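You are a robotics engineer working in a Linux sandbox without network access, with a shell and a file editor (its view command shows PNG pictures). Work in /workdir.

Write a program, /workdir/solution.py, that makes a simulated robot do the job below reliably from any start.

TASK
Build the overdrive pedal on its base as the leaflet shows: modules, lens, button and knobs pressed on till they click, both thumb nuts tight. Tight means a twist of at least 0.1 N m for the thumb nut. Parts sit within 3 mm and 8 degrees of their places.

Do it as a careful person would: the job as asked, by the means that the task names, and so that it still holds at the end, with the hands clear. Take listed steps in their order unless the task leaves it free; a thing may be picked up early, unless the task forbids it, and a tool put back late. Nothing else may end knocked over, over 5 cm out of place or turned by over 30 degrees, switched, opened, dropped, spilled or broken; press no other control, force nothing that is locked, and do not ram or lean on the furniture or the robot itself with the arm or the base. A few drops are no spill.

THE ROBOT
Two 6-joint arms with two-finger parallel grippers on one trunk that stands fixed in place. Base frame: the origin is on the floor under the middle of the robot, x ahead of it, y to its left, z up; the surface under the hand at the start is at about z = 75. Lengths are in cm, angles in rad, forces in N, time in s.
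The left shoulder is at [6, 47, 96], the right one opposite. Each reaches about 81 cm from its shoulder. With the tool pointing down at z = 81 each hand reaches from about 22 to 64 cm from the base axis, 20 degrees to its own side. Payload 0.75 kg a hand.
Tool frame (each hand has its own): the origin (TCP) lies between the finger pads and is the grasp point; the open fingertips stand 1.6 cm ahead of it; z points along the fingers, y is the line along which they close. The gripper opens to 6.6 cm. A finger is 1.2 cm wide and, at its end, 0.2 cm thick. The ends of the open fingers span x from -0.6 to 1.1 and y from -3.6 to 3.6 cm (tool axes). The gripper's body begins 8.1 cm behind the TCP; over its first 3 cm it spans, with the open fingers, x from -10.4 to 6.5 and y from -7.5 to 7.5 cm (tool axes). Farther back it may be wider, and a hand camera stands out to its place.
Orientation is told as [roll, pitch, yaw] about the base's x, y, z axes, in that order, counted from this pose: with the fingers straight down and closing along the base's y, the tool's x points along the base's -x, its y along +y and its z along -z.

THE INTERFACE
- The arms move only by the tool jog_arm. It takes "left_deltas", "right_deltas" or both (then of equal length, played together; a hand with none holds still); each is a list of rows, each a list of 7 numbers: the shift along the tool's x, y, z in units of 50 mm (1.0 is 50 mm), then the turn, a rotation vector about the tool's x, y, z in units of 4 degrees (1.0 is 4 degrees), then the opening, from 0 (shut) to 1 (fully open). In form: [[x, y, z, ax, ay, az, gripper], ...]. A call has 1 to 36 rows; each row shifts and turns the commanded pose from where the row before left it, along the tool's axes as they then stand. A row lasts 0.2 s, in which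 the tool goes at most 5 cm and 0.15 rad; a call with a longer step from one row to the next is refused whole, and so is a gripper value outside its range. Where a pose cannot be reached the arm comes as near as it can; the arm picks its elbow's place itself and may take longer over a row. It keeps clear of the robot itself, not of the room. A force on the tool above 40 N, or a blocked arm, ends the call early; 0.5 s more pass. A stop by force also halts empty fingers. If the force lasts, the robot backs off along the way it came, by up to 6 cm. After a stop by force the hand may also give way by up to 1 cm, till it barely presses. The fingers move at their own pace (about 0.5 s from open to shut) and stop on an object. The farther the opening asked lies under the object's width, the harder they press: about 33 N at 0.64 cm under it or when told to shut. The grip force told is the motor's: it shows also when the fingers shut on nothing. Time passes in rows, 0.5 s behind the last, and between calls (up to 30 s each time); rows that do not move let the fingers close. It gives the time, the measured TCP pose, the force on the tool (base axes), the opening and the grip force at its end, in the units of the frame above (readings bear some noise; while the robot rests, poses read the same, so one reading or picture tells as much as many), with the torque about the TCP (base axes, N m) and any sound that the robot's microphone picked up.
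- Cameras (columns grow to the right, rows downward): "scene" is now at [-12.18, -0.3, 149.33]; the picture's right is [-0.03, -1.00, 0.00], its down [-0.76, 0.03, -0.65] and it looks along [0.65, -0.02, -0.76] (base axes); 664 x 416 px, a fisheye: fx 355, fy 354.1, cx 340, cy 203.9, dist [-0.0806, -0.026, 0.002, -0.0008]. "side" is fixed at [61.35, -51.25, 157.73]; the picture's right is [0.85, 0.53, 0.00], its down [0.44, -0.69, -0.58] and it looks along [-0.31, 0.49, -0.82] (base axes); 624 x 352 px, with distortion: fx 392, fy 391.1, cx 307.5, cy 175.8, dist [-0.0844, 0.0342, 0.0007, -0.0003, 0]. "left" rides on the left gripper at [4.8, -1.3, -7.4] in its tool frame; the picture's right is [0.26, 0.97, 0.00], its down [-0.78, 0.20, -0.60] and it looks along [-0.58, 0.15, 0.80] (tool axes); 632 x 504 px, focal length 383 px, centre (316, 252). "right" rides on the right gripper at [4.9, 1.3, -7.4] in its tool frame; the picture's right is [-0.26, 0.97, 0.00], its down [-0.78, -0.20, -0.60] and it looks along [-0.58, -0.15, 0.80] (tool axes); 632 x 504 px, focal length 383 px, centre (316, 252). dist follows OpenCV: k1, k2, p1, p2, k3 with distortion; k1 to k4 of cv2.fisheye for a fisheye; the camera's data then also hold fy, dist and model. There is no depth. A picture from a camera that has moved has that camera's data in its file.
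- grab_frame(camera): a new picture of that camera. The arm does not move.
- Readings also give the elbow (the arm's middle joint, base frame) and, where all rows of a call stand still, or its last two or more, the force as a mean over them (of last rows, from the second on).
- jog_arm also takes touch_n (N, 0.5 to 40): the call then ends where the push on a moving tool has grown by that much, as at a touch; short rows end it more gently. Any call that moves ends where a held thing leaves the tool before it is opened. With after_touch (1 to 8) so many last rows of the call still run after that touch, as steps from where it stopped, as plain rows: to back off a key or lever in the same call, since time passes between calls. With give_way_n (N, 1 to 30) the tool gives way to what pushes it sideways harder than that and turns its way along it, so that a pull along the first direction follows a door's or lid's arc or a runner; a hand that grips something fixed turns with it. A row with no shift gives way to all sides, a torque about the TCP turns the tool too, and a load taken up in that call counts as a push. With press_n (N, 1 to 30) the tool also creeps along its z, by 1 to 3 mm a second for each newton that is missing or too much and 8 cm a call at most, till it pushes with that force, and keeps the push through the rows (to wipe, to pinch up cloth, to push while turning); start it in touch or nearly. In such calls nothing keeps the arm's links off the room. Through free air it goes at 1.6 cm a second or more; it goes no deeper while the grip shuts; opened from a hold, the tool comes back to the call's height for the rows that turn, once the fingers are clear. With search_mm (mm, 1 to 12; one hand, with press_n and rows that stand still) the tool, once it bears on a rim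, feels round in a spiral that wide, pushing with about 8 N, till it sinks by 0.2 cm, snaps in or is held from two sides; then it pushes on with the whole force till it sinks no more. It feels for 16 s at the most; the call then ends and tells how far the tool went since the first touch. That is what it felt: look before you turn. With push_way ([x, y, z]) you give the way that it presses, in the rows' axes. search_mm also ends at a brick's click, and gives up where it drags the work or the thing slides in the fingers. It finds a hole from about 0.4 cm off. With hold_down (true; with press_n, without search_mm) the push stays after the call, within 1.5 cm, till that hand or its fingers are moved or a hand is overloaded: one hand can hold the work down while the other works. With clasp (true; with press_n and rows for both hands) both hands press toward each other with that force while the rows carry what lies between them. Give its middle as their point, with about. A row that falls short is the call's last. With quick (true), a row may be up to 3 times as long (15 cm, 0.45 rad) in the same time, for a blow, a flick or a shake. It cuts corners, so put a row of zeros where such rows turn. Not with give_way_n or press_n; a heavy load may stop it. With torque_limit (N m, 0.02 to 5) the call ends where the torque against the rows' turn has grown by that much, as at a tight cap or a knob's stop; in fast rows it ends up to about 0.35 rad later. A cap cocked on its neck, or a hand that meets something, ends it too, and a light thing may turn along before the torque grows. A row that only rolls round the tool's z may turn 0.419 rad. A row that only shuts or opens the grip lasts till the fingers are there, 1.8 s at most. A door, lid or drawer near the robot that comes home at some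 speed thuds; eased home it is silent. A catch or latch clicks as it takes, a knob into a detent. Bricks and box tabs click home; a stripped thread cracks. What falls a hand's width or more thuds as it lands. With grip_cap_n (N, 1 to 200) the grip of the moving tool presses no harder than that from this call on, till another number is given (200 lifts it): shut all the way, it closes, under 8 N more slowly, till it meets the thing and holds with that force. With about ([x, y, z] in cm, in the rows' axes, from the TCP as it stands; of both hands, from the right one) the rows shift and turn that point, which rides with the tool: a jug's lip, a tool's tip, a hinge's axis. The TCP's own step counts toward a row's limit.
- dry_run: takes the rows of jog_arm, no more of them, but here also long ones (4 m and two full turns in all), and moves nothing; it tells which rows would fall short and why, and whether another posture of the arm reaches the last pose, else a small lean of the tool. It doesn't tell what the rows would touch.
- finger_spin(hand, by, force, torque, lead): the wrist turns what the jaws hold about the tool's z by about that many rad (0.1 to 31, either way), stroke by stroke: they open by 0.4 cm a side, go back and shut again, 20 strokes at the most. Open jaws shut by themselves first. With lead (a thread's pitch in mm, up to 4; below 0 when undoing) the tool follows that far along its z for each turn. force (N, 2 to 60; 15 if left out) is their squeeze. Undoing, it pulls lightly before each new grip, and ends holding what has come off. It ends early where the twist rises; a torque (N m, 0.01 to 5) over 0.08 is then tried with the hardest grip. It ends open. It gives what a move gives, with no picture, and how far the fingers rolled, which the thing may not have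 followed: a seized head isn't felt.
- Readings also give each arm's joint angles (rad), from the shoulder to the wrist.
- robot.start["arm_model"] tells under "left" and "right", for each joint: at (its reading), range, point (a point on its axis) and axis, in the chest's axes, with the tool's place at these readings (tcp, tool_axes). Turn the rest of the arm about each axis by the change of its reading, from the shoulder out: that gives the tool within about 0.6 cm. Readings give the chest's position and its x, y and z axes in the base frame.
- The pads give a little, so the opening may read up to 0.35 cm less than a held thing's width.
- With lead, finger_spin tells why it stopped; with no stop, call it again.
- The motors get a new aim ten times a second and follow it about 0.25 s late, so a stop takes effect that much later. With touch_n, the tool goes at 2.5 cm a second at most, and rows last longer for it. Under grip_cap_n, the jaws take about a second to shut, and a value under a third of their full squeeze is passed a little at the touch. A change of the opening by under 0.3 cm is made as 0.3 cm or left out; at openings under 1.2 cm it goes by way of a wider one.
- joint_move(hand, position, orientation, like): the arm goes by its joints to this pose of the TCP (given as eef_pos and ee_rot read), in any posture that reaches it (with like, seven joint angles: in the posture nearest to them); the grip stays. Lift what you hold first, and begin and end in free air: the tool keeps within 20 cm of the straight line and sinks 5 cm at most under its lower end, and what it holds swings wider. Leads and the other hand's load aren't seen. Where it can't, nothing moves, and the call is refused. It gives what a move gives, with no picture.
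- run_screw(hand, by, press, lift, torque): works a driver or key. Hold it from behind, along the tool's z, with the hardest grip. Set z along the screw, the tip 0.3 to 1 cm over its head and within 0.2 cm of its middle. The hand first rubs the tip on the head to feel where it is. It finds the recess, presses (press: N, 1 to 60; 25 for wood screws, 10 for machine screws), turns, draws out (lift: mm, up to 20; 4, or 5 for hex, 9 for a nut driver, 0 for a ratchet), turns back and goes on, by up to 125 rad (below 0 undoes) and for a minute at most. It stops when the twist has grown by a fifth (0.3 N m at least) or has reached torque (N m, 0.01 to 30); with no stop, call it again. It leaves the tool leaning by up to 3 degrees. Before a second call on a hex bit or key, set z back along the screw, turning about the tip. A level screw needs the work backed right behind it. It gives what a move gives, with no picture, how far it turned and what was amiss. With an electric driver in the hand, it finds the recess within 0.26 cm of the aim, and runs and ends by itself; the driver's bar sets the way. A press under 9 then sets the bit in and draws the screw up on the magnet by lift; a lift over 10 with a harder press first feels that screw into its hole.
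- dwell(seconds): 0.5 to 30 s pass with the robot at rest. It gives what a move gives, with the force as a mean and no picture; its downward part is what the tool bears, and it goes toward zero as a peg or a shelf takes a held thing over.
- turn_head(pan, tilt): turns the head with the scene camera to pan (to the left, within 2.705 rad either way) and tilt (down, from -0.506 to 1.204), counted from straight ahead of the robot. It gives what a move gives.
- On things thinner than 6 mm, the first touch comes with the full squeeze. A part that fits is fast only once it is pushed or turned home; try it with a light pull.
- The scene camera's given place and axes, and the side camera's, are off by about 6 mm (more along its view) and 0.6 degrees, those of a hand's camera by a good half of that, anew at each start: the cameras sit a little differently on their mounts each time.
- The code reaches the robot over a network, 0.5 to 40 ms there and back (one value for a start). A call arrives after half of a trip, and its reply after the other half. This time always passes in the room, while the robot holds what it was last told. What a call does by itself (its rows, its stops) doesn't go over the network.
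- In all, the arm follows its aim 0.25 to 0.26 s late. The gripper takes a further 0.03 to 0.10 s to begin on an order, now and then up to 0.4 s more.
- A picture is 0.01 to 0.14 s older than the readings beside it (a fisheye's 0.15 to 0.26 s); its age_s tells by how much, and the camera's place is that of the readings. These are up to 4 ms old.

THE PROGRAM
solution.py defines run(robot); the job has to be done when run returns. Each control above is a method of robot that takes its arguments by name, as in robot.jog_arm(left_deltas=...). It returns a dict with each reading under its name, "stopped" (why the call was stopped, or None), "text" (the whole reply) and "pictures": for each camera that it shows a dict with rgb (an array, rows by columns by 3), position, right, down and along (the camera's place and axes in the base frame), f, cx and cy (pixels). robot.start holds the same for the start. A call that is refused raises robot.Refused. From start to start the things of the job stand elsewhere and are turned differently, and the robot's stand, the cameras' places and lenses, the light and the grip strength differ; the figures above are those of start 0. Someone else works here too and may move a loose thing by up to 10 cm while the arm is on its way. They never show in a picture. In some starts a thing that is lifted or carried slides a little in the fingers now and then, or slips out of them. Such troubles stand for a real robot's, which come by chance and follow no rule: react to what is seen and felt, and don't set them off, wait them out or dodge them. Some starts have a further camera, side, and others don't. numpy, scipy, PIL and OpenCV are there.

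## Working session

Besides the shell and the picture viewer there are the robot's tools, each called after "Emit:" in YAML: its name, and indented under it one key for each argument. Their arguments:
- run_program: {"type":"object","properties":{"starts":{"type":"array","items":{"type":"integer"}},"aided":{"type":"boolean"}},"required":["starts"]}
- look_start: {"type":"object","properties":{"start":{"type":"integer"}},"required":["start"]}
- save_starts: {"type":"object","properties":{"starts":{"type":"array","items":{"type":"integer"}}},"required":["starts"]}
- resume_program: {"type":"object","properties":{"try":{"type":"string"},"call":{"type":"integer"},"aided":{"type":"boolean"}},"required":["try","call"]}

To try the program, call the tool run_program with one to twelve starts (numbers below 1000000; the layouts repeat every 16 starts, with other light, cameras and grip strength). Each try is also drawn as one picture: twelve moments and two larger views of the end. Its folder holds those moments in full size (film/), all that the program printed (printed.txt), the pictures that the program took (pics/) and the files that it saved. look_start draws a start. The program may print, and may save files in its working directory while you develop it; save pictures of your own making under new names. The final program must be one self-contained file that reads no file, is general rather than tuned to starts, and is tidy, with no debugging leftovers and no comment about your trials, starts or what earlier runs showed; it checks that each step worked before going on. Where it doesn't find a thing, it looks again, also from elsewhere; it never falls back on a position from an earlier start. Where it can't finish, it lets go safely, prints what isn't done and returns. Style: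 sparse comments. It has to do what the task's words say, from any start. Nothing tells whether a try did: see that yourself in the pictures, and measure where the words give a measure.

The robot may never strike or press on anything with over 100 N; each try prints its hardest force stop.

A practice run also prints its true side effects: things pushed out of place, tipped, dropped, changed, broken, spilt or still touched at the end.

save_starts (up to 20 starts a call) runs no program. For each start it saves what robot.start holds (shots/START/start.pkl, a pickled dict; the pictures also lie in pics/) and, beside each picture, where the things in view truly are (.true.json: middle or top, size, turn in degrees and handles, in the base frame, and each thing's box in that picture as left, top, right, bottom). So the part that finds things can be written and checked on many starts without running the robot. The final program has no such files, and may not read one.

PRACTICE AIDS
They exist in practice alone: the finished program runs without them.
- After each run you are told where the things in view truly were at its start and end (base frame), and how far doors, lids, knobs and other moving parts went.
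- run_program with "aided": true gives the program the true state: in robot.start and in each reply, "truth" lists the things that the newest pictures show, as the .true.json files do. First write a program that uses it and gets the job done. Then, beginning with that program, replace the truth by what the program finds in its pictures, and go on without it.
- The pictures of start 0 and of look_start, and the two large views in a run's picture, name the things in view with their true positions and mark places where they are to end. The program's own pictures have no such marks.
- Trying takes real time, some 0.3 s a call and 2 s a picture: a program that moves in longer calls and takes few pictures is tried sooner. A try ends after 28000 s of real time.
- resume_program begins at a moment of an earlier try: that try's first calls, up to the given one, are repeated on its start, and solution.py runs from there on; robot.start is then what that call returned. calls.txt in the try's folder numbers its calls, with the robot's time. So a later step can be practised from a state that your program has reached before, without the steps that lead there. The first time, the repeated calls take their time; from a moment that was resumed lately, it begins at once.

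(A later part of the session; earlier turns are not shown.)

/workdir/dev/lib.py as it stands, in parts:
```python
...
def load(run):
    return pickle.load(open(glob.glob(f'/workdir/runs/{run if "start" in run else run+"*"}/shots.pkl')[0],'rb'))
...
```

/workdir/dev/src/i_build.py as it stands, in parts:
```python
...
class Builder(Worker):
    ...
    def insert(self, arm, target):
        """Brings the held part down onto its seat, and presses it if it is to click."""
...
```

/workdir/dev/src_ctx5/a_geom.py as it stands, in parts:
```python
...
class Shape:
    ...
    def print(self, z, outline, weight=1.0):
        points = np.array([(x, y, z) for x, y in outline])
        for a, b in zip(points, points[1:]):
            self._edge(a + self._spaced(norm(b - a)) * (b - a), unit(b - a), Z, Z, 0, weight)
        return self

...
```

```bash
cd /workdir; cat dev/devhead.py dev/x1.py dev/go.sh dev/L dev/mk.sh; cat dev/v.py; cat dev/lib.py
```

```text
# ==== DEV
import pickle, time, traceback, os
np.set_printoptions(precision=2, suppress=True, linewidth=200)
LOGF = None
SHOTS = []
MOVES = []
T0 = time.time()
def log(*a):
    global LOGF
    if LOGF is None: LOGF = open('log.txt', 'w')
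    print(f'[{time.time()-T0:.0f} c{Rec.n} p{len(SHOTS)}]', *[round(float(x), 2) if isinstance(x, (float, np.floating)) else x for x in a], file=LOGF, flush=True)
class Rec:
    n = 0; truth = None
    def __init__(s, r): s.r = r; s.start = r.start; s.Refused = r.Refused; Rec.truth = r.start.get('truth')
    def __getattr__(s, k):
        if k.startswith('__') or k == 'r': raise AttributeError(k)
        def f(**kw):
            o = getattr(s.r, k)(**kw); Rec.n += 1
            if o.get('truth'): Rec.truth = o['truth']
            extra = [l for l in o['text'].split('\n') if not l.startswith(('clock', 'left_', 'right_', 'chest', 'head pan', 'truth', 'stops so far')) and 'joints allow' not in l]
            if k != 'grab_frame' and (o.get('stopped') or any(l.strip() for l in extra)): log('  <', k, {a: b for a, b in kw.items() if 'deltas' not in a}, o.get('stopped'), ' / '.join(extra)[:400])
            return o
        return f
_look = Bench.look
def look(self, arm, picture=None):
    v = _look(self, arm, picture)
    SHOTS.append(dict(arm=arm.name, q=arm.q, slack=arm.slack, width=arm.width, pose=v.pose, view=v, png=cv2.imencode('.png', v.rgb)[1], truth=Rec.truth, call=Rec.n, balance=v.balance, mount=arm.mount,
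        other=(self.other(arm).tool(), self.other(arm).width), things=[(t.kind, t.pose) for t in self.things], held=[(a.name, a.held.kind, a.hold) for a in self.arms if a.held]))
    for s in SHOTS[:-40]:
        if 'view' in s: s['final'] = s.pop('view').pose
    return v
Bench.look = look
def dump():
    pickle.dump(MOVES, open('moves.pkl', 'wb'))
    pickle.dump([{**{k: v for k, v in s.items() if k != 'view'}, **({'final': s['view'].pose} if 'view' in s else {})} for s in SHOTS], open('shots.pkl', 'wb'))
def describe(m):
    out=[]
    for P in (m.source, m.target):
        T=P@inv(m.hold);out.append(f'({T[0,3]:.1f},{T[1,3]:.1f}) yaw {np.arctan2(-T[1,0],-T[0,0])/DEG:.0f} pitch {-np.arcsin(T[2,0])/DEG:.0f} st {m.arm.stretch(T):.1f}')
    return ' -> '.join(out)+f' w {m.width} open {m.opening:.1f} hold {m.hold[:3,3].round(2)}'
VERBOSE=False
import sys, types, io
def _named():
    d={('s',k):v for k,v in SHAPES.items()};d.update({('k',k):v for k,v in KINDS.items()});d.update({('o',k):v.oriented for k,v in KINDS.items()});d.update({('p',i):v for i,v in enumerate(STEPS)});d.update({('g',k):globals()[k] for k in('BASE','RAILS','PEG','PLATE','NEST')});return d
class _P(pickle.Pickler):
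    def persistent_id(s,o):
        if isinstance(o,Rec): return ('r',0)
        if isinstance(o,(View,Fit,Stop)): return ('n',getattr(o,'seated',None))
        if isinstance(o,type) and o.__name__ in globals() and globals()[o.__name__] is o: return ('c',o.__name__)
        if isinstance(o,(Shape,Kind,Step)):
            for k,v in _named().items():
                if v is o: return k
def checkpoint(b,name,**extra):
    _P(open(f'ck_{name}.pkl','wb')).dump((Rec.n,b,extra));log('CHECKPOINT',name,'call',Rec.n);dump()
def restore(path,robot):
    rec=Rec(robot)
    class U(pickle.Unpickler):
        def persistent_load(s,k): return rec if k[0]=='r' else types.SimpleNamespace(seated=k[1]) if k[0]=='n' else globals()[k[1]] if k[0]=='c' else _named()[tuple(k)]
    Rec.n,b,extra=U(open(path,'rb')).load();b.__class__=globals().get('Builder',Worker)
    for t in b.things:
        if 'sort' not in t.__dict__:
            t.sort=KINDS.get(t.kind);t.step=None
            if t.fitted: t.step=min((s for s in STEPS if s.kind==t.kind),key=lambda s:norm(b.place_of(s)[:3,3]-t.pose[:3,3]));t.pose=b.place_of(t.step)
    for a in b.arms:
        if 'gain' not in a.__dict__: a.gain=0.5;a.clicked=False;a.clasp=a.width
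    return b,extra
def truth(*names):
    return [(t['name'][-12:],t['centre'],t.get('yaw'),t.get('tilt'),t.get('foot_top_z')) for t in Rec.truth or [] if any(n in t['name'] for n in names)]
def guarded(f):
    def run(robot):
        global T0; T0 = time.time()
        try: f(robot)
        except Exception: log(traceback.format_exc()); print(traceback.format_exc()[-400:])
        dump(); print(round(time.time() - T0), 's')
    return run
NAMES = dict(battery='battery', board='board', cover='cover', nut='nut', lens='lens', button='button', knob='knob')
def where(thing):
    n = 'module' if 'module' in thing.kind else thing.kind
    c = [t for t in Rec.truth or [] if n in t['name'] and 'centre' in t]
    if not c: return None
    t = min(c, key=lambda t: norm(np.array(t['centre']) - thing.centre))
    return ('T', t['centre'], t.get('yaw'), t.get('tilt'))
@guarded
def run(robot):
    if 'RESUME' in globals():
        b, e = restore(RESUME, robot); first = e.get('done', 0)
    else:
        b = Builder(Rec(robot)); b.survey(b.calibrate()); first = 0; checkpoint(b, '0')
    for i in range(first, LAST):
        b.carry_out(STEPS[i])
        checkpoint(b, str(i + 1), done=i + 1)
#!/bin/bash
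# go.sh LAST [run ck] [tail]
cd /workdir; echo "LAST=$1" > /tmp/cfg.py
if [ -n "$2" ]; then d=$(ls -d runs/$2* | tail -1); echo "RESUME='/workdir/$d/ck_$3.pkl'" >> /tmp/cfg.py; grep "CHECKPOINT $3 " $d/log.txt; echo $d; fi
dev/mk.sh /tmp/cfg.py ${4:-dev/x1.py}
#!/bin/bash
# L [run] : show log of the newest run
d=$(ls -d /workdir/runs/${1:-*}* | tail -1); echo $d; grep -v "glance\|rival\|found\| peg " $d/log.txt | cut -c1-${W:-230} | sed 's/  */ /g; s/np.float64//g'
#!/bin/bash
cd /workdir; cat dev/src/*.py dev/devhead.py "$@" > solution.py; python -m py_compile solution.py && wc -l solution.py
import sys;sys.path.insert(0,'/workdir/dev')
from lib import *
# v.py run cols scale box(x0,y0,x1,y1 | all) idx... : pictures with the model as known after the next picture
S=load(sys.argv[1]);cols=int(sys.argv[2]);sc=float(sys.argv[3]);box=None if sys.argv[4]=='all' else [int(a) for a in sys.argv[4].split(',')];ims=[]
for a in sys.argv[5:]:
    i=int(a.rstrip('p'));s=S[i];v=shotview(s);n=S[min(i+1,len(S)-1)];back=inv(v.pose);items=[]
    held={k:h for arm,k,h in n['held'] if arm==s['arm']};mine=[k for arm,k,h in s['held'] if arm==s['arm']]
    for k,h in [(k,held.get(k,h)) for arm,k,h in s['held'] if arm==s['arm']]: items.append((SHAPES[k],inv(s['mount'])@h))
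    tcp=(s['pose']@inv(s['mount']))[:3,3]
    for k,P in s['things']:
        if P is not None and (k=='base' or k in SHAPES) and not(k in mine and norm(P[:3,3]-tcp)<4.5): items.append((BASE if k=='base' else SHAPES[k],back@P))
    ims.append(label(draw(v,[] if a.endswith('p') else items,sc,box),i))
mont(ims,cols)
import os
os.environ["OMP_NUM_THREADS"]=os.environ["OPENBLAS_NUM_THREADS"]="1"
import glob,pickle,os
_d=os.path.dirname(__file__)
for _f in sorted(glob.glob(_d+'/src/*.py')): exec(compile(open(_f).read(),_f,'exec'))
np.set_printoptions(precision=3,suppress=True,linewidth=220)
def rpy_(r): return turn(Z*r[2])@turn(Y*r[1])@turn(X*r[0])@np.diag([-1.,1,-1,1])
def toolpose(r,h): return shift(*r[h+'_eef_pos'])@rpy_(r[h+'_ee_rot'])
def campose(p): return axes_pose(p['position'],[p['right'],p['down'],p['along']])
def draw(view,items,s=2,box=None,rot=True):
    "items: (shape,T cam frame)"
    im=cv2.resize(view.rgb[...,::-1],None,fx=s,fy=s,interpolation=cv2.INTER_CUBIC)
    for sh,T in items:
        t=Trace(view,sh,T,[(a,b,0) for a,b in items if b is not T]).search(3)
        if not len(t.uv): continue
        tr=t.pull(T,1.5)[2]
        for u,w in zip((t.uv+.5)*s-.5,tr): cv2.circle(im,tuple(int(v*16) for v in u),10 if s<3 else 16,(0,255,0) if w>0.35 else (255,0,255),-1,cv2.LINE_AA,4)
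    if box is not None:
        b=[int(v*s) for v in box];pad=cv2.copyMakeBorder(im,1000,1000,1000,1000,0);im=pad[b[1]+1000:b[1]+1000+int((box[3]-box[1])*s),b[0]+1000:b[0]+1000+int((box[2]-box[0])*s)]
    return cv2.rotate(im,cv2.ROTATE_180) if rot else im
def mont(ims,cols,out='/tmp/a.png'):
    h=max(i.shape[0] for i in ims);w=max(i.shape[1] for i in ims)
    ims=[cv2.copyMakeBorder(i,0,h-i.shape[0],0,w-i.shape[1],0) for i in ims]
    while len(ims)%cols: ims.append(ims[0]*0)
    cv2.imwrite(out,np.vstack([np.hstack(ims[r:r+cols]) for r in range(0,len(ims),cols)]))
def label(im,t): im=np.ascontiguousarray(im);cv2.putText(im,str(t),(3,14),0,0.5,(0,255,255),1);return im
def mkview(pic,r,h):
    M=inv(campose(pic))@toolpose(r,h);w=r[h+'_grip_width']
    return View(pic['rgb'],383,np.array([315.5,251.5]),campose(pic),[(F[s],M@shift(0,s*w/2,0),.35) for s in(1,-1) for F in(FINGERS,KNUCKLES)],(lambda t:np.array([-.1,-.16]) if t is None else t)(mat_tint(pic['rgb'])))
def fill(view,shape,T,lab,val=None):
    for c,p in sorted(zip(shape.corners,shape.paints),key=lambda a:-norm(apply(T,a[0].mean(0)))-100*(np.ptp(a[0][:,0])>15)):
        q=apply(T,c);q=q[q[:,2]>1]
        if len(q)>2: cv2.fillConvexPoly(lab,cv2.convexHull(np.clip(view.pixel(q),-3000,3000).astype(np.int32)),p if val is None else val)
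def truthpose(t):
    n=t['name'].split()[-1];n={'spacer':t['name']}.get(n,n);T=shift(*t['centre'])@turn(Z*t['yaw']*DEG)@turn(Y*t['tilt']*DEG)
    if n in('board','cover'): T[2,3]=t['foot_top_z'][0]
    return n,T
def log(*a): print(*[round(float(x),2) if isinstance(x,(float,np.floating)) else x for x in a])
class Fake:
    "kinematic stand-in for offline checks"
    class Refused(Exception): pass
    def __init__(s,start): s.start=start
def load(run):
    return pickle.load(open(glob.glob(f'/workdir/runs/{run if "start" in run else run+"*"}/shots.pkl')[0],'rb'))
def shotview(s,old=False):
    mount=shift(-.19,0,.07)@s['mount'] if old else s['mount'];M=inv(mount)
    v=View(cv2.imdecode(s['png'],1),383,np.array([315.5,251.5]),s.get('final',s['pose']),[(F[k],M@shift(0,k*s['width']/2,0),.1) for k in(1,-1) for F in(FINGERS,KNUCKLES)],s['balance'])
    v.anchored=not np.allclose(s.get('final',s['pose']),s['pose']);v.doubt=.05 if v.anchored else .15;return v
def survey(run):
    S=load(run);cal=pickle.load(open(glob.glob(f'/workdir/runs/{run}/cal.pkl')[0],'rb'))
    from types import SimpleNamespace as NS
    st=pickle.load(open('/workdir/shots/%d/start.pkl'%(int(run.split('start')[1])%16),'rb'));st.update(cal['start'])
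    b=Planner(Fake(st));b.base=Thing('base',cal['base'],BASE);b.things=[b.base];V=[];truth={}
    for i,s in enumerate(S):
        k=s['arm']=='right'
        for t in s['truth'] or []: truth[(t['name'],)+tuple(np.round(t['centre'][:2]))]=t
        if not np.allclose(s['mount'],cal['mounts'][k]): continue
        v=shotview(s,old=int(run[:3])<=12);v.i=i
        if v.anchored: v.pose=cal['base']@inv(s['things'][0][1])@v.pose if i+1>=len(S) else cal['base']@inv(S[i+1]['things'][0][1])@v.pose
        else: v.pose=b.arms[k].tool(s['q'],s['slack'],cal['errors'][k])@s['mount']
        V.append(v)
    real=shift(round((cal['base'][0,3]-2.7)/5)*5+2.7,round(cal['base'][1,3]/5)*5,76.33)@turn(-Z*90*DEG)
    return b,V,[(n,cal['base']@inv(real)@T) for n,T in map(truthpose,[t for t in truth.values() if 'yaw' in t and 'tilt' in t])]
```

```bash
cd /workdir
W=200 dev/L 033 | grep "above\|PECK\|DONE\|move " | cut -c1-200 | head -70
```

```text
[0 c916 p0] move lens right final 0.9 (41.7,-19.2) yaw 48 pitch 15 st 40.2 -> (42.1,1.5) yaw 90 pitch 15 st 56.7 w 1.2 open 2.4 hold [0.36 0. 1.42] ('T', [42.5, -19.1, 76.4], -23.0, 0)
[35 c938 p9] above [ 2.23 -1.43 2.55 -0.42 -0.48 -0.23] ('T', [43.0, 1.5, 82.1], 18.0, 1) [ -0.84 -7.44 4.93 -13.84 -0.83 15.11] [ 5.69 14.64 6.7 3.2 1.58 4.8 ]
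[45 c941 p11] PECK [0. 0.] [ 1.21 -1.13 0. -0.23 -0.19 -0.41] ('T', [42.9, 1.6, 81.5], 18.0, 1) [-0.6 -2.3 8.2]
[53 c946 p13] above [ 0.93 -1.77 -0.65 -0.36 -0.17 -0.17] ('T', [42.8, 1.5, 81.8], 18.0, 1) [ -0.84 -7.01 5.13 -10.64 -0.08 12.3 ] [ 5.69 14.38 6.68 3.2 1. 4.8 ]
[63 c949 p15] PECK [0. 0.] [ 1.23 -0.85 -0.07 -0.03 -0.23 -0.3 ] ('T', [42.9, 1.6, 81.5], 18.0, 1) [-0.5 -1.1 9.2]
[72 c954 p17] above [ 0.34 -1.93 1.09 -0.53 0.01 -0.17] ('T', [42.8, 1.5, 81.9], 18.0, 1) [-1.21 -7.03 7.94 -7.44 -3.28 9.1 ] [ 5.7 14.39 6.57 3.2 1.96 4.8 ]
[83 c957 p19] PECK [0. 0.] [ 1.82 -0.18 0.02 -0.03 -0.31 -0.22] ('T', [42.9, 1.7, 81.5], 18.0, 1) [ 0.6 -1. 8.6]
[91 c962 p21] above [ 1.05 0.15 -0.55 0.2 -0.26 -0.06] ('T', [43.0, 1.8, 81.8], 18.0, 1) [-1.24 -6.88 7.39 -6.11 -0.59 8.5 ] [ 5.71 14.25 6.73 3.2 1.81 4.8 ]
[99 c965 p23] PECK [0.8 0. ] [ 1.08 -1.28 0.06 -0.29 0.19 -0.02] ('T', [42.9, 1.6, 81.5], 18.0, 1) [-3.1 -5. 6.2]
[107 c970 p25] above [ 0.61 -0.99 -0.43 -0.16 0.25 -0.15] ('T', [42.8, 1.7, 81.8], 18.0, 1) [-0.12 -9.14 10.59 -5.78 -3.79 7.68] [ 6.05 14.93 7.69 3.2 2.77 4.8 ]
[117 c973 p27] PECK [0. 0.8] [-0.25 -0.18 -4.34 -0.15 -0.19 -0.07] ('T', [42.7, 1.7, 81.1], 18.0, 1) [ 0.3 -0.1 1.7]
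[139 c981 p30] DONE lens ('T', [42.7, 1.7, 80.9], 18.0, 0)
[139 c981 p30] move knob right final 3.56 (48.6,-10.7) yaw 58 pitch 30 st 46.5 -> (42.0,11.1) yaw 60 pitch 30 st 58.5 w 1.68 open 2.9 hold [0.41 0. 1.34] ('T', [49.5, -10.3, 76.8], 159.0, 0)
[194 c1008 p39] above [ 1.42 -1.13 -2.24 -0.35 -0.21 -0.09] ('T', [43.0, 11.4, 82.6], 161.0, 1) [ -0.15 -9.01 6.35 -10.07 -7.6 11.71] [ 5.67 15. 7.42 3.2 2.56 4.8 ]
[205 c1011 p41] PECK [0. 0.] [ 2.12 1.7 1.28 0.15 -0.43 0.04] ('T', [43.1, 11.7, 82.6], 161.0, 2) [0.3 0.5 6.6]
[216 c1016 p43] above [ 0.74 0.33 0.6 0.07 -0.15 -0.04] ('T', [42.9, 11.6, 82.9], 161.0, 2) [ -0.15 -11.23 9.55 -8.23 -10.25 11.67] [ 5.67 15.66 8.38 3.2 3.2 4.8 ]
[228 c1019 p45] PECK [0. 0.] [ 0.95 0.66 1.02 0.29 -0.67 -0.07] ('T', [42.9, 11.6, 82.6], 161.0, 2) [-3.5 -4.7 6.4]
[238 c1023 p47] above [ 0.14 -0.62 -0.42 -0.08 -0.3 -0.04] ('T', [42.9, 11.5, 82.8], 161.0, 2) [ -0.63 -10.56 7.95 -6.63 -8.65 10.51] [ 5.81 15.86 8.86 3.2 3.2 4.8 ]
[249 c1026 p49] PECK [0. 0.] [ 1.08 1.2 1.14 0.46 -0.51 0.08] ('T', [43.0, 11.7, 82.6], 161.0, 2) [-1. -1.4 6.4]
[258 c1030 p51] above [ 0.29 -0.28 -0.91 0.4 -0.53 -0.03] ('T', [43.0, 11.5, 82.7], 161.0, 2) [-0.94 -9.74 6.35 -5.03 -7.05 9.63] [ 5.9 16.11 9.34 3.2 3.2 4.8 ]
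[269 c1033 p53] PECK [0.8 0. ] [ 1.43 0.69 1.13 0.3 -0.1 -0.07] ('T', [43.0, 11.6, 82.6], 161.0, 2) [-2.7 -3.1 6.6]
[280 c1038 p55] above [ 0.38 -1.57 -1.36 -0.1 0.16 -0.15] ('T', [42.9, 11.5, 82.7], 161.0, 1) [ -0.15 -10.55 7.43 -4.27 -8.33 8.97] [ 6.14 16.16 9.51 3.14 2.72 4.8 ]
[291 c1041 p57] PECK [0. 0.8] [ 1.24 1.69 1.17 0.4 -0.46 0.08] ('T', [43.0, 11.8, 82.6], 161.0, 2) [-0.5 -1.8 8.7]
[302 c1046 p59] above [-0.12 -0.57 -1.39 0.24 0.03 -0.04] ('T', [42.8, 11.5, 82.7], 161.0, 2) [-0.15 -8.84 4.23 -4.27 -5.13 8.44] [ 6.14 16.11 9.51 3.14 2.72 4.51]
[310 c1049 p61] PECK [-0.8 0. ] [-1.13 -0.94 -6.95 -0.26 0.03 -0.12] ('T', [42.8, 11.5, 81.8], 161.0, 2) [-1.4 -0.5 0.9]
[351 c1061 p64] DONE knob ('T', [42.8, 11.6, 81.4], 161.0, 0)
[351 c1061 p64] move knob right final 2.18 (47.7,-15.9) yaw 41 pitch 23 st 44.3 -> (42.1,7.9) yaw 60 pitch 23 st 58.3 w 1.68 open 2.9 hold [0.4 0. 1.3] ('T', [48.5, -15.7, 76.8], 88.0, 0)
[389 c1087 p73] above [ 1.86 -0.06 1.48 -0.06 -0.4 -0.23] ('T', [43.0, 8.2, 83.0], 107.0, 2) [ -1.13 -6.24 -1.81 -13.28 -0.43 13.43] [ 5.78 15.27 8.48 3.2 1.39 4.8 ]
[399 c1090 p75] PECK [0. 0.] [ 2.37 0.17 0.86 0.11 -0.62 -0.25] ('T', [43.1, 8.2, 82.6], 107.0, 2) [ 0.1 -1.1 8.6]
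[407 c1095 p77] above [ 2.05 0.44 0.97 0.08 -0.43 -0.34] ('T', [43.0, 8.2, 82.9], 107.0, 2) [ -1.13 -6.15 -2.83 -10.08 0.87 10.23] [ 5.78 15.24 8.36 3.2 1.78 4.8 ]
[418 c1098 p79] PECK [0. 0.] [ 1.63 -0.81 1.05 -0.04 -0.33 -0.29] ('T', [43.0, 8.1, 82.6], 107.0, 2) [-1.4 -0.9 7.4]
[425 c1103 p81] above [ 2.16 1.15 1.16 0.22 -0.2 -0.36] ('T', [43.1, 8.3, 83.0], 107.0, 2) [-0.92 -5.22 -3.42 -8.74 0.76 9.18] [ 5.84 14.78 7.58 3.2 1.82 4.15]
[433 c1106 p83] PECK [0. 0.] [-0.71 -0.84 -3.71 -0.01 -0.04 -0.27] ('T', [42.8, 8.1, 82.1], 107.0, 2) [ 0.2 -1.4 1.4]
[462 c1116 p86] DONE knob ('T', [42.8, 8.1, 81.4], 107.0, 0)
[462 c1116 p86] move knob right final 1.3 (52.8,-25.0) yaw -3 pitch 15 st 47.2 -> (42.2,4.6) yaw 60 pitch 15 st 58.2 w 1.68 open 2.9 hold [0.39 0. 1.26] ('T', [53.5, -24.8, 76.8], 104.0, 0)
[509 c1143 p95] above [ 0.96 -1.38 2.77 -0.4 -0.26 -0.18] ('T', [42.9, 4.6, 83.2], 166.0, 2) [ -2.11 -4.36 -3.3 -12.02 2.05 8.72] [ 5.59 13.72 7.29 3.2 1. 4.8 ]
[517 c1146 p97] PECK [0. 0.] [ 1.22 -1.69 0.44 -0.41 -0.14 -0.18] ('T', [42.9, 4.6, 82.6], 166.0, 2) [-3. -2.8 7.7]
[525 c1151 p99] above [-0.17 -1.39 0.06 -0.34 0.04 0.21] ('T', [42.8, 4.6, 82.9], 166.0, 2) [ -1.7 -2.71 -5.16 -10.11 2.31 7.82] [ 5.71 14.21 7.85 3.2 1.08 4.59]
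[534 c1154 p101] PECK [0. 0.] [-0.65 -0.85 -3.16 -0.08 -0.08 -0.42] ('T', [42.8, 4.7, 82.2], 166.0, 2) [1. 0.2 0.9]
[567 c1165 p104] DONE knob ('T', [42.8, 4.7, 81.4], 166.0, 0)
```

```bash
cd /workdir; ls runs/*/moves.pkl | tr '\n' ' '; cat > dev/an4.py <<'EOF'
import sys;sys.path.insert(0,'/workdir/dev')
from lib import *
M=pickle.load(open(glob.glob(f'/workdir/runs/{sys.argv[1]}*/moves.pkl')[0],'rb'))
np.set_printoptions(precision=1,suppress=True,linewidth=220)
for m in M[int(sys.argv[2]):int(sys.argv[3])]:
    name,start,goal,q,aim,side,n,F,Tq=m
    print(name[0],n,'q',np.round(q,1),'d',np.round((goal-start)*1e3).astype(int),'s',side.round().astype(int),'a-q',np.round((aim-q)*1e3).astype(int),'e',np.round((q-goal)*1e3).astype(int))
EOF
python dev/an4.py 033 0 62 | sed 's/  */ /g'
```

```text
runs/023_start0/moves.pkl runs/024_start0/moves.pkl runs/025_start0/moves.pkl runs/026_start0/moves.pkl runs/027_start0/moves.pkl runs/028_start0/moves.pkl runs/029_start0/moves.pkl runs/030_start0/moves.pkl runs/031_start0/moves.pkl runs/032_start0/moves.pkl runs/033_start0/moves.pkl r 13 q [ 0.6 0.4 1.9 0.1 0.5 -0.3] d [-273 -444 1005 133 -716 -455] s [-1 1 1 1 -1 -1] a-q [ -5 8 8 -21 2 17] e [ -1 -1 7 13 -11 -9]
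r 5 q [ 0.6 0.5 1.9 0.1 0.5 -0.3] d [ 0 44 -9 -8 -27 3] s [ 0 1 -1 -1 -1 1] a-q [ -2 9 -3 -27 -4 28] e [ 0 -2 -2 6 0 -5]
r 5 q [ 0.6 0.5 1.9 0.1 0.4 -0.3] d [ 0 34 6 0 -36 -2] s [ 1 1 1 0 -1 -1] a-q [ 3 7 7 -18 4 19] e [ 0 0 6 0 -8 -5]
r 4 q [ 0.6 0.5 1.9 0.1 0.5 -0.3] d [ 1 -1 -6 0 9 5] s [ 1 0 -1 1 1 1] a-q [ 4 -14 -3 -15 -1 24] e [ 2 0 -3 -2 4 2]
r 4 q [ 0.6 0.5 1.9 0.1 0.4 -0.3] d [-2 0 4 3 -6 -1] s [-1 0 1 1 -1 -1] a-q [ -7 -8 12 -19 -5 15] e [1 0 0 2 3 1]
r 4 q [ 0.6 0.5 1.9 0.1 0.4 -0.3] d [-1 0 0 -2 -3 -1] s [-1 0 1 -1 -1 -1] a-q [ -7 -11 9 -23 -3 16] e [ 1 0 0 -1 0 0]
r 7 q [ 0.6 0.5 1.9 0.1 0.5 -0.3] d [ 0 -47 -5 -9 52 11] s [ 0 -1 -1 -1 1 1] a-q [ 0 -16 -2 -24 2 31] e [ 0 -7 -3 0 0 -6]
r 18 q [ 0.9 0.9 0.9 0.2 1.1 -0.7] d [ 238 430 -967 82 603 -457] s [ 1 1 1 1 -1 -1] a-q [2 9 3 2 4 2] e [ 3 -1 9 -19 -7 15]
l 18 q [ 0.4 0.4 1.7 0.8 0.9 -1.5] d [ 202 691 -505 701 -285 -1550] s [ 1 1 -1 1 -1 -1] a-q [ 4 15 -17 -3 6 -1] e [ 4 0 5 2 -4 -3]
r 5 q [ 0.9 0.9 0.9 0.2 1.1 -0.7] d [ 0 21 -25 12 4 -6] s [ 0 1 -1 1 1 -1] a-q [-3 3 1 3 -6 1] e [ 1 6 -7 -19 9 14]
r 4 q [ 0.9 0.9 0.9 0.2 1.1 -0.7] d [ 0 -1 8 19 -11 -15] s [ 1 -1 1 1 -1 -1] a-q [ 5 -23 9 0 -3 4] e [ -1 1 2 -14 0 10]
r 4 q [ 0.9 0.9 0.9 0.2 1.1 -0.7] d [ 1 -1 -2 14 0 -10] s [ 1 -1 -1 1 0 -1] a-q [ 4 -22 6 3 -12 2] e [ 1 0 -10 -15 11 10]
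r 4 q [ 0.9 0.9 0.9 0.2 1.1 -0.7] d [ 0 -2 -1 16 -3 -15] s [ 1 -1 -1 1 -1 -1] a-q [ 4 -19 -1 5 4 -3] e [ 0 -3 -1 -16 -7 13]
r 4 q [ 0.9 0.9 0.9 0.2 1.1 -0.7] d [ 0 4 1 16 8 -13] s [ 0 1 1 1 1 -1] a-q [ 2 7 12 0 -1 3] e [ 0 1 0 -9 3 6]
r 4 q [ 0.9 0.9 0.9 0.2 1.1 -0.7] d [ 1 -1 -3 14 -1 -10] s [ 1 -1 -1 1 -1 -1] a-q [ 4 -21 15 4 -12 -4] e [ 1 0 -16 -11 11 11]
r 4 q [ 0.9 0.9 0.9 0.2 1.1 -0.7] d [ -1 0 17 11 -11 -11] s [-1 0 1 1 -1 -1] a-q [ -8 -10 19 3 -19 -3] e [ 1 0 -6 -9 16 8]
r 4 q [ 0.9 0.9 0.9 0.2 1.1 -0.7] d [ -1 -1 -1 9 -2 -11] s [-1 -1 -1 1 -1 -1] a-q [ -7 -20 1 0 5 2] e [ 0 -2 1 -4 -10 3]
r 4 q [ 0.9 0.9 0.9 0.2 1.1 -0.7] d [ 0 2 -1 4 11 -3] s [-1 1 -1 1 1 -1] a-q [-5 7 -1 -1 5 3] e [-1 1 2 -3 -5 0]
r 4 q [ 0.9 0.9 0.9 0.2 1.1 -0.7] d [ 4 -4 11 3 -20 -2] s [ 1 -1 1 1 -1 -1] a-q [ 8 -27 24 -2 -13 2] e [-4 6 -9 -1 11 2]
r 4 q [ 0.9 0.9 0.9 0.2 1.1 -0.7] d [ 4 -6 9 1 -11 -2] s [ 1 -1 1 1 -1 -1] a-q [ 7 -28 26 -2 -15 1] e [ -2 6 -10 -1 11 2]
r 7 q [ 0.9 0.9 0.8 0.1 1.2 -0.7] d [ 0 -25 -31 -3 55 8] s [ 0 -1 -1 -1 1 1] a-q [ 0 -30 13 1 -13 3] e [ 0 6 -11 -10 12 10]
l 18 q [ 0.2 -0.3 2.2 0.1 1.2 0. ] d [-220 -663 484 -719 294 1538] s [-1 -1 1 -1 1 1] a-q [ -9 15 -15 -8 10 -12] e [ 6 -27 12 3 -2 18]
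r 14 q [ 0.6 0.6 1.6 0.4 0.4 -0.7] d [-249 -297 787 279 -790 19] s [-1 1 1 1 -1 -1] a-q [ -4 8 12 -8 -11 -1] e [-2 -3 8 6 3 3]
r 5 q [ 0.6 0.7 1.6 0.5 0.4 -0.7] d [ 1 36 -7 29 -32 -38] s [ 1 1 -1 1 -1 -1] a-q [ 4 10 -2 -16 -8 13] e [ 1 -4 6 13 0 -12]
r 5 q [ 0.6 0.7 1.6 0.5 0.4 -0.8] d [ 0 34 -5 17 -29 -20] s [ 0 1 -1 1 -1 -1] a-q [ -2 12 -3 -24 -10 22] e [ 0 -5 5 19 1 -19]
r 4 q [ 0.6 0.7 1.6 0.5 0.4 -0.8] d [ 0 5 -5 -20 -1 22] s [-1 1 -1 -1 -1 1] a-q [ -3 7 -4 -33 -8 37] e [ 0 1 5 23 -1 -25]
r 4 q [ 0.6 0.7 1.6 0.5 0.4 -0.7] d [ 0 -1 -5 -23 1 25] s [ 0 -1 -1 -1 0 1] a-q [ -1 -21 0 -23 -11 26] e [ 0 -3 0 11 6 -12]
r 4 q [ 0.6 0.7 1.6 0.5 0.4 -0.7] d [ 0 4 0 -11 -6 12] s [-1 1 0 -1 -1 1] a-q [ -3 9 10 -20 -13 20] e [ 0 -1 0 6 5 -4]
r 4 q [ 0.6 0.7 1.6 0.5 0.4 -0.7] d [ 0 1 0 -6 -5 4] s [-1 1 0 -1 -1 1] a-q [ -3 7 8 -17 -17 15] e [0 1 0 1 7 2]
r 4 q [ 0.6 0.7 1.6 0.5 0.4 -0.7] d [ 0 -2 0 -1 -7 -3] s [ 0 -1 0 -1 -1 -1] a-q [ -1 -20 8 -22 -14 21] e [ 0 -4 -1 6 2 -13]
r 4 q [ 0.6 0.7 1.6 0.5 0.4 -0.7] d [ 0 4 1 -6 -2 13] s [ 0 1 1 -1 -1 1] a-q [ -2 7 10 -20 -11 21] e [ 0 2 5 3 -1 -3]
r 7 q [ 0.6 0.7 1.6 0.4 0.4 -0.7] d [ 0 -43 -1 -43 39 47] s [ 0 -1 -1 -1 1 1] a-q [ 0 -21 -1 -26 -9 27] e [ 0 -2 0 8 3 -9]
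r 17 q [ 1. 1. 0.8 0. 0.8 -0. ] d [ 368 341 -841 -420 420 680] s [ 1 -1 1 1 -1 -1] a-q [-1 -7 1 -2 -9 2] e [ 7 -16 12 -12 -3 9]
l 22 q [ 0.3 0.7 1.2 0.6 1.4 -1.9] d [ 91 983 -959 582 204 -1945] s [ 1 1 -1 1 1 -1] a-q [ 3 17 -23 -2 12 -8] e [ 1 4 4 -1 -4 0]
r 9 q [ 1. 1. 0.8 0. 0.8 -0. ] d [ -4 24 3 3 -17 -1] s [-1 1 1 1 -1 -1] a-q [ -6 1 22 -1 -15 7] e [ -1 8 -10 -10 3 2]
r 4 q [ 1. 1. 0.8 0. 0.8 -0. ] d [ 2 -8 31 30 -22 -19] s [ 1 -1 1 1 -1 -1] a-q [ 7 -27 14 1 -3 3] e [ -2 6 0 -11 -9 6]
r 4 q [ 1. 1. 0.8 0. 0.8 -0. ] d [ 2 -6 0 11 11 -6] s [ 1 -1 0 1 1 -1] a-q [ 7 -27 9 2 -4 3] e [ -2 5 -1 -10 -1 5]
r 4 q [ 1. 1. 0.8 0. 0.8 -0. ] d [ 0 -10 31 13 -11 -2] s [ 0 -1 1 1 -1 -1] a-q [ 1 -31 27 -2 -16 7] e [ 0 7 -13 -5 6 0]
r 4 q [ 1. 1. 0.8 0. 0.8 -0. ] d [ 0 -7 13 5 -6 0] s [ 1 -1 1 1 -1 0] a-q [ 3 -30 24 -2 -19 6] e [ 0 4 -9 -4 8 3]
r 4 q [ 1. 1. 0.8 0. 0.8 -0. ] d [ -3 11 -17 17 25 -7] s [-1 1 -1 1 1 -1] a-q [-8 8 -8 5 1 1] e [ 2 -3 9 -10 -8 6]
r 4 q [ 1. 1. 0.8 0. 0.8 -0. ] d [ -2 9 -16 6 23 -2] s [-1 1 -1 1 1 -1] a-q [ -8 9 -14 5 9 1] e [ 2 -4 13 -8 -14 4]
r 4 q [ 1. 1. 0.8 0. 0.8 -0. ] d [ 3 11 -18 -9 16 5] s [ 1 1 -1 -1 1 1] a-q [ 7 5 -2 -6 -2 13] e [-2 2 -1 -2 -2 1]
r 4 q [ 1. 1. 0.8 0. 0.8 -0. ] d [ 2 -2 2 3 2 -1] s [ 1 -1 1 1 1 -1] a-q [ 7 -29 20 0 -12 3] e [-2 2 -4 -1 9 2]
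r 4 q [ 1. 1. 0.8 0. 0.8 -0. ] d [ 0 -6 22 0 -1 3] s [ 0 -1 1 0 -1 1] a-q [ 3 -22 0 -4 0 10] e [ 0 -5 17 -1 -11 4]
r 4 q [ 1. 1. 0.8 0. 0.8 -0. ] d [ 0 6 -18 1 11 -3] s [ 1 1 -1 1 1 -1] a-q [ 5 10 -16 -1 6 5] e [ -1 -4 13 0 -10 -1]
r 7 q [ 1. 1. 0.8 0. 0.8 -0. ] d [ 0 -35 -30 0 65 1] s [ 0 -1 -1 -1 1 1] a-q [ 0 -23 -14 -10 2 13] e [ 0 -2 8 3 -5 0]
l 22 q [ 0.2 -0.3 2.2 0.1 1.2 0. ] d [ -93 -953 938 -583 -196 1934] s [-1 -1 1 -1 -1 1] a-q [-13 11 -11 -8 10 -6] e [ 7 -18 2 2 -3 6]
r 12 q [ 0.6 0.5 1.7 0.1 0.4 -0.1] d [-388 -425 923 53 -347 -105] s [-1 -1 1 1 -1 -1] a-q [ -8 -19 5 -22 3 21] e [ 2 -5 8 21 -10 -17]
r 5 q [ 0.6 0.6 1.7 0.1 0.4 -0.1] d [ -2 43 -11 -16 -21 11] s [-1 1 -1 -1 -1 1] a-q [ -5 7 -8 -36 2 32] e [ -2 1 0 28 -7 -18]
r 5 q [ 0.6 0.6 1.7 0.1 0.4 -0.1] d [ 1 30 0 -25 -21 17] s [ 1 1 1 -1 -1 1] a-q [ 6 10 3 -32 0 29] e [ 0 -2 6 21 -3 -13]
r 4 q [ 0.6 0.6 1.7 0.1 0.4 -0.1] d [ 1 2 -6 -21 4 14] s [ 1 1 -1 -1 1 1] a-q [ 4 6 -5 -30 2 23] e [ 2 2 -3 18 -1 -5]
r 4 q [ 0.6 0.6 1.7 0.1 0.4 -0.1] d [ -4 -3 4 -18 1 5] s [-1 -1 1 -1 1 1] a-q [ -7 -17 7 -32 1 28] e [ 0 -6 4 18 1 -9]
r 4 q [ 0.6 0.6 1.7 0.1 0.4 -0.1] d [ 0 7 -5 -18 -1 9] s [ 0 1 -1 -1 -1 1] a-q [ -2 9 -8 -33 -1 29] e [ 0 0 0 18 0 -9]
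r 4 q [ 0.6 0.6 1.7 0.1 0.4 -0.1] d [ 0 0 1 -18 0 9] s [-1 -1 0 -1 0 1] a-q [ -5 -19 4 -28 1 22] e [ 0 0 -1 11 -1 0]
r 4 q [ 0.6 0.6 1.7 0.1 0.4 -0.1] d [ 0 0 1 -11 1 0] s [-1 0 1 -1 1 0] a-q [ -5 -1 6 -36 1 33] e [ 0 0 4 17 0 -14]
r 4 q [ 0.6 0.6 1.7 0.1 0.4 -0.1] d [ 0 0 -4 -17 0 13] s [ 1 0 -1 -1 0 1] a-q [ 5 -9 -10 -30 0 26] e [ 0 -2 2 9 -2 -4]
r 7 q [ 0.6 0.6 1.7 0.1 0.4 -0.1] d [ 0 -43 -4 -8 47 9] s [ 0 -1 -1 -1 1 1] a-q [ 0 -22 -3 -27 -3 33] e [ 0 0 -6 5 4 -10]
r 17 q [ 1. 1. 0.8 0. 1. -0. ] d [ 353 387 -914 -56 506 81] s [ 1 1 -1 -1 1 1] a-q [ 2 10 -14 -6 0 8] e [ 4 -1 7 -17 0 17]
l 22 q [ 0.3 0.8 1. 0.6 1.6 -1.8] d [ 67 1038 -1156 575 329 -1872] s [ 1 1 -1 1 1 -1] a-q [ 3 15 -19 1 11 -12] e [-1 8 -1 -4 0 2]
r 6 q [ 1. 1. 0.8 0. 0.9 -0. ] d [ -1 3 18 16 -34 -12] s [-1 1 1 1 -1 -1] a-q [-6 9 -1 2 0 1] e [ -1 0 10 -18 -3 13]
r 4 q [ 1. 1. 0.8 0. 0.9 -0. ] d [ 1 0 -4 19 -7 -15] s [ 1 1 -1 1 -1 -1] a-q [ 3 4 -13 -3 -1 3] e [ -1 -2 2 -10 -1 9]
r 4 q [ 1. 1. 0.8 0. 0.9 -0. ] d [ 1 2 -2 10 2 -9] s [ 1 1 -1 1 1 -1] a-q [ 5 9 -8 -2 1 2] e [ 0 0 -3 -10 0 8]
```

```bash
cd /workdir; cat dev/dimfit.py dev/fit_cover.py; W=120 dev/L 033 | sed -n '/move knob/,/DONE knob/p' | grep "locate\|gauge\|sight" | head -12; python dev/v.py 033 3 3 200,100,440,330 37p 38p 62p 37 38 62
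```

```text
from lib import *
def dimfit(build,dims,sig,groups,rounds=(12,8,5,3,2,2),verbose=True):
    """build(dims)->dict name->Shape; groups: list of dict(terms=[(view,name)],place,sigma,x). Schur over group params."""
    keys=list(sig);d0=dict(dims);dims=dict(dims)
    for reach in rounds:
        S=build(dims);Sd=[build({**dims,k:dims[k]+1e-3}) if k!='zoom' else S for k in keys]
        H=np.diag([sig[k]**-2. for k in keys]);b=np.array([(d0[k]-dims[k])/sig[k]**2 for k in keys]);sup=[]
        for g in groups:
            for v,n in g['terms']: v.f=383*dims.get('zoom',1)
            F=Fit([(v,S[n]) for v,n in g['terms']],g['place'],g['sigma'],(reach,),g.get('x'));g['x']=F.x;g['fit']=F;sup+=F.support
            backs=[inv(T) for T in F.poses]
            chain=slope(lambda y:np.array([untwist(B@T) for B,T in zip(backs,g['place'](y))]),F.x)[1]
            n=len(F.x);A=np.zeros((n+len(keys),)*2);r=np.zeros(n+len(keys));A[:n,:n]=np.diag(np.array(g['sigma'])**-2.);r[:n]=-F.x/np.array(g['sigma'])**2
            for (v,nm),t,T,C in zip(g['terms'],F.traces,F.poses,chain):
                if not len(t.uv): continue
                miss,J,trust=t.pull(T,max(.8,reach*.35));eye=inv(T)[:3,3];P0=S[nm].outline(eye)[0];Jd=np.zeros((len(miss),len(keys)))
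                for i,k in enumerate(keys):
                    if k=='zoom': Jd[:,i]=((t.uv-v.centre)*t.normal).sum(1);continue
                    P1=Sd[i][nm].outline(eye)[0]
                    if len(P1)!=len(P0): continue
                    dP=(P1-P0)[t.index]/1e-3
                    if abs(dP).max()>20:
                        from scipy.spatial import cKDTree
                        dP=(P1[cKDTree(P1).query(P0[t.index])[1]]-P0[t.index])/1e-3;dP[abs(dP).max(1)>20]=0
                    Jd[:,i]=(J[:,:3]*dP).sum(1)
                JJ=np.c_[J@C,Jd];W=JJ.T*(t.weight*trust/.5);A+=W@JJ;r+=W@miss
            K=A[n:,:n]@inv(A[:n,:n]);H+=A[n:,n:]-K@A[:n,n:];b+=r[n:]-K@r[:n];g['K']=K
        st=inv(H)@b
        for g in groups: g['x']=g['x']-g['K'].T@st
        for k,s in zip(keys,st): dims[k]+=s
        if verbose: print(reach,'support',np.mean(sup).round(3),'step',abs(st).max().round(3))
    sd=np.sqrt(np.diag(inv(H)))
    print(' '.join(f'{k}={dims[k]:.3f}' +(f'(±{s:.2f})' if s>.012 else '') for k,s in zip(keys,sd)))
    return dims
from dimfit import *
def build(d):
    s = Shape("orange", 0.2).box((-d['L'], d['L']), (-d['W'], d['W']), (d['z0'], d['H']), d['bev'])
    for x, r in [(x, d['hp']) for x in POSTS] + [(x, d['hs']) for x in POTS] + [(SWITCH, d['hb'])]:
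        s.hole(x, 0, d['H'], r)
    s.painted("white").lathe(d['lamp'], 0, [(d['pr'], d['H']), (d['pr'], d['ph']-d['pc']), (d['pr']-d['pc'], d['ph'])],weight=2)
    out=dict(cover=s,board=SHAPES['board'],plate=PLATE,nest=NEST)
    out['button']=Shape("chrome").lathe(SWITCH, 0, [(d['br'], d['b0']), (d['br'], d['b1']), (d['bt'], d['b2'])])
    for i,x in enumerate(POSTS):
        out[f'nut{i}']=Shape("brass").lathe(x, 0, [(0.62, d['H']), (0.62, d['n0'])], weight=0.5).lathe(x, 0, [(d['nr'], d['n0']), (d['nr'], d['n1'])], 0.03).hole(x, 0, d['n1'], d['nh'])
    return out
dims=dict(L=11,W=2.9,z0=0.,H=3.96,bev=.005,hp=.32,hs=.39,hb=.68,lamp=3.38,pr=.25,ph=4.55,pc=.1,br=1.14,b0=4.9,b1=5.95,bt=1.01,b2=6.1,n0=4.36,nr=.845,n1=5.23,nh=.28,zoom=1.)
groups=[];S0=build(dims)
for run,idx in (('028',range(0,16)),('029',range(4,16)),('031',(0,1,8)),('032',range(3,30))):
    S=load(run)
    for i in idx:
        s=S[i];v=shotview(s);back=inv(v.pose);base=s['things'][0][1]
        held={k:h for a,k,h in s['held'] if a==s['arm']}
        if any(k=='cover' for a,k,h in s['held'] if a!=s['arm']) and i<14: continue
        v.screens+=[(SHAPES[k],inv(s['mount'])@h,0.05) for k,h in held.items() if k!='cover']
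        v.screens+=[(sh,back@s['other'][0]@shift(0,k*s['other'][1]/2,0),.3) for k in(1,-1) for sh in(FINGERS[k],KNUCKLES[k])]
        if run=='028' and i<13:
            T=inv(s['mount'])@held['cover'] if held else back@[P for k,P in s['things'] if k=='cover'][0];names=['cover'];offs=[np.eye(4)]
        else:
            T=back@base;names=['cover','board','plate','nest'];offs=[np.eye(4),shift(0,0,1.9),np.eye(4),np.eye(4)]
            extra=['nut0']*(run=='032' or run=='031' and i>0)+['nut1']*(run=='032' and i>=11)+['button']*(run=='032' and i>=20)
            if run=='032' and i==29: v.screens+=[(SHAPES['button'],T@shift(4.4,0,4.3),0)]
            names+=extra;offs+=[np.eye(4)]*len(extra)
        n=len(names)
        def place(x,T=T,offs=offs): return [T@twist(x[:6])@shift(*x[6+2*j:8+2*j],0)@o for j,o in enumerate(offs)]
        g=dict(terms=[(v,k) for k in names],place=place,sigma=[.2]*3+[.02]*3+[.03]*(2*n),i=i,run=run)
        F=Fit([(v,S0[k]) for k in names],g['place'],g['sigma'],(10,6,4,3));g['x']=F.x
        if sum(F.seen)>120 and np.average(F.support,weights=F.seen)>.6: groups.append(g)
print(len(groups))
sig={k:.08 for k in dims};sig['zoom']=.0001;sig['bev']=.001;sig['z0']=.01;sig['L']=sig['W']=.03
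dims=dimfit(build,dims,sig,groups,(4,3,3,2,2))
S1=build(dims);ims=[]
for g in groups:
    v=g['terms'][0][0];T=g['fit'].poses[0];P=apply(T,np.array([[3.2,0,4.2]]))
    if v.shows(P)[0] and len(ims)<24:
        u=v.pixel(P)[0].astype(int);ims.append(label(draw(v,[(S1['cover'],T)],5,(u[0]-22,u[1]-22,u[0]+22,u[1]+22)),g['run']+' %d'%g['i']))
mont(ims,8)
[145 c984 p31] sight knob 0.89 [ 0.44 -0.16 0.1 0.1 0.24 -0. ] 0.05
[147 c986 p32] sight knob 0.84 [-0.68 0.12 0.04 -0.01 0.01 -0. ] 0.05
[158 c996 p33] gauge knob 0.58 78.29 [-1.19 0.23 -0.2 -0.18 0.67 0.1 ] width 1.57
[173 c1000 p35] locate [0.54 0.59] [76. 50.] 0.76 [209. 541.] moved [0.73 0.64 2.9 ] hold [-0.03 -0.09 0.21 -0.09 0.
[173 c1000 p35] locate [0.54 0.6 ] [75. 51.] 0.76 [209. 541.] moved [-0.13 -0.22 0.5 ] hold [-0.04 -0.02 -0.53 -0.14 
[181 c1003 p37] locate [0.53 0.48] [77. 53.] 0.67 [181. 498.] moved [-0.7 -0.31 -1.36] hold [-0. 0.04 -0.02 -0.02 
[181 c1003 p37] locate [0.5 0.6] [74. 56.] 0.73 [176. 499.] moved [ 0.5 -0.56 -0.58] hold [-0.18 -0.12 0.31 -0.01 -0
[194 c1008 p39] locate [0.5 0.61] [75. 53.] 0.75 [177. 498.] moved [-0.29 0.32 0.33] hold [ 0.01 0.03 0.01 -0. 
[194 c1008 p39] locate [0.5 0.6] [74. 53.] 0.75 [177. 498.] moved [-0.04 0.01 0.03] hold [-0.02 0.01 0.03 -0.06 0
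[205 c1011 p41] locate [0.52 0.6 ] [75. 53.] 0.75 [180. 496.] moved [ 0.12 -0.56 0.54] hold [ 0.08 -0.01 -0.16 -0. 
[205 c1011 p41] locate [0.53 0.6 ] [74. 53.] 0.75 [180. 496.] moved [-0.02 -0.07 0.05] hold [ 0.01 -0.02 -0.05 0.03 
[216 c1016 p43] locate [0.53 0.57] [75. 51.] 0.75 [189. 507.] moved [0.07 0.44 0.62] hold [ 0. 0.03 0.03 -0. -0.
```

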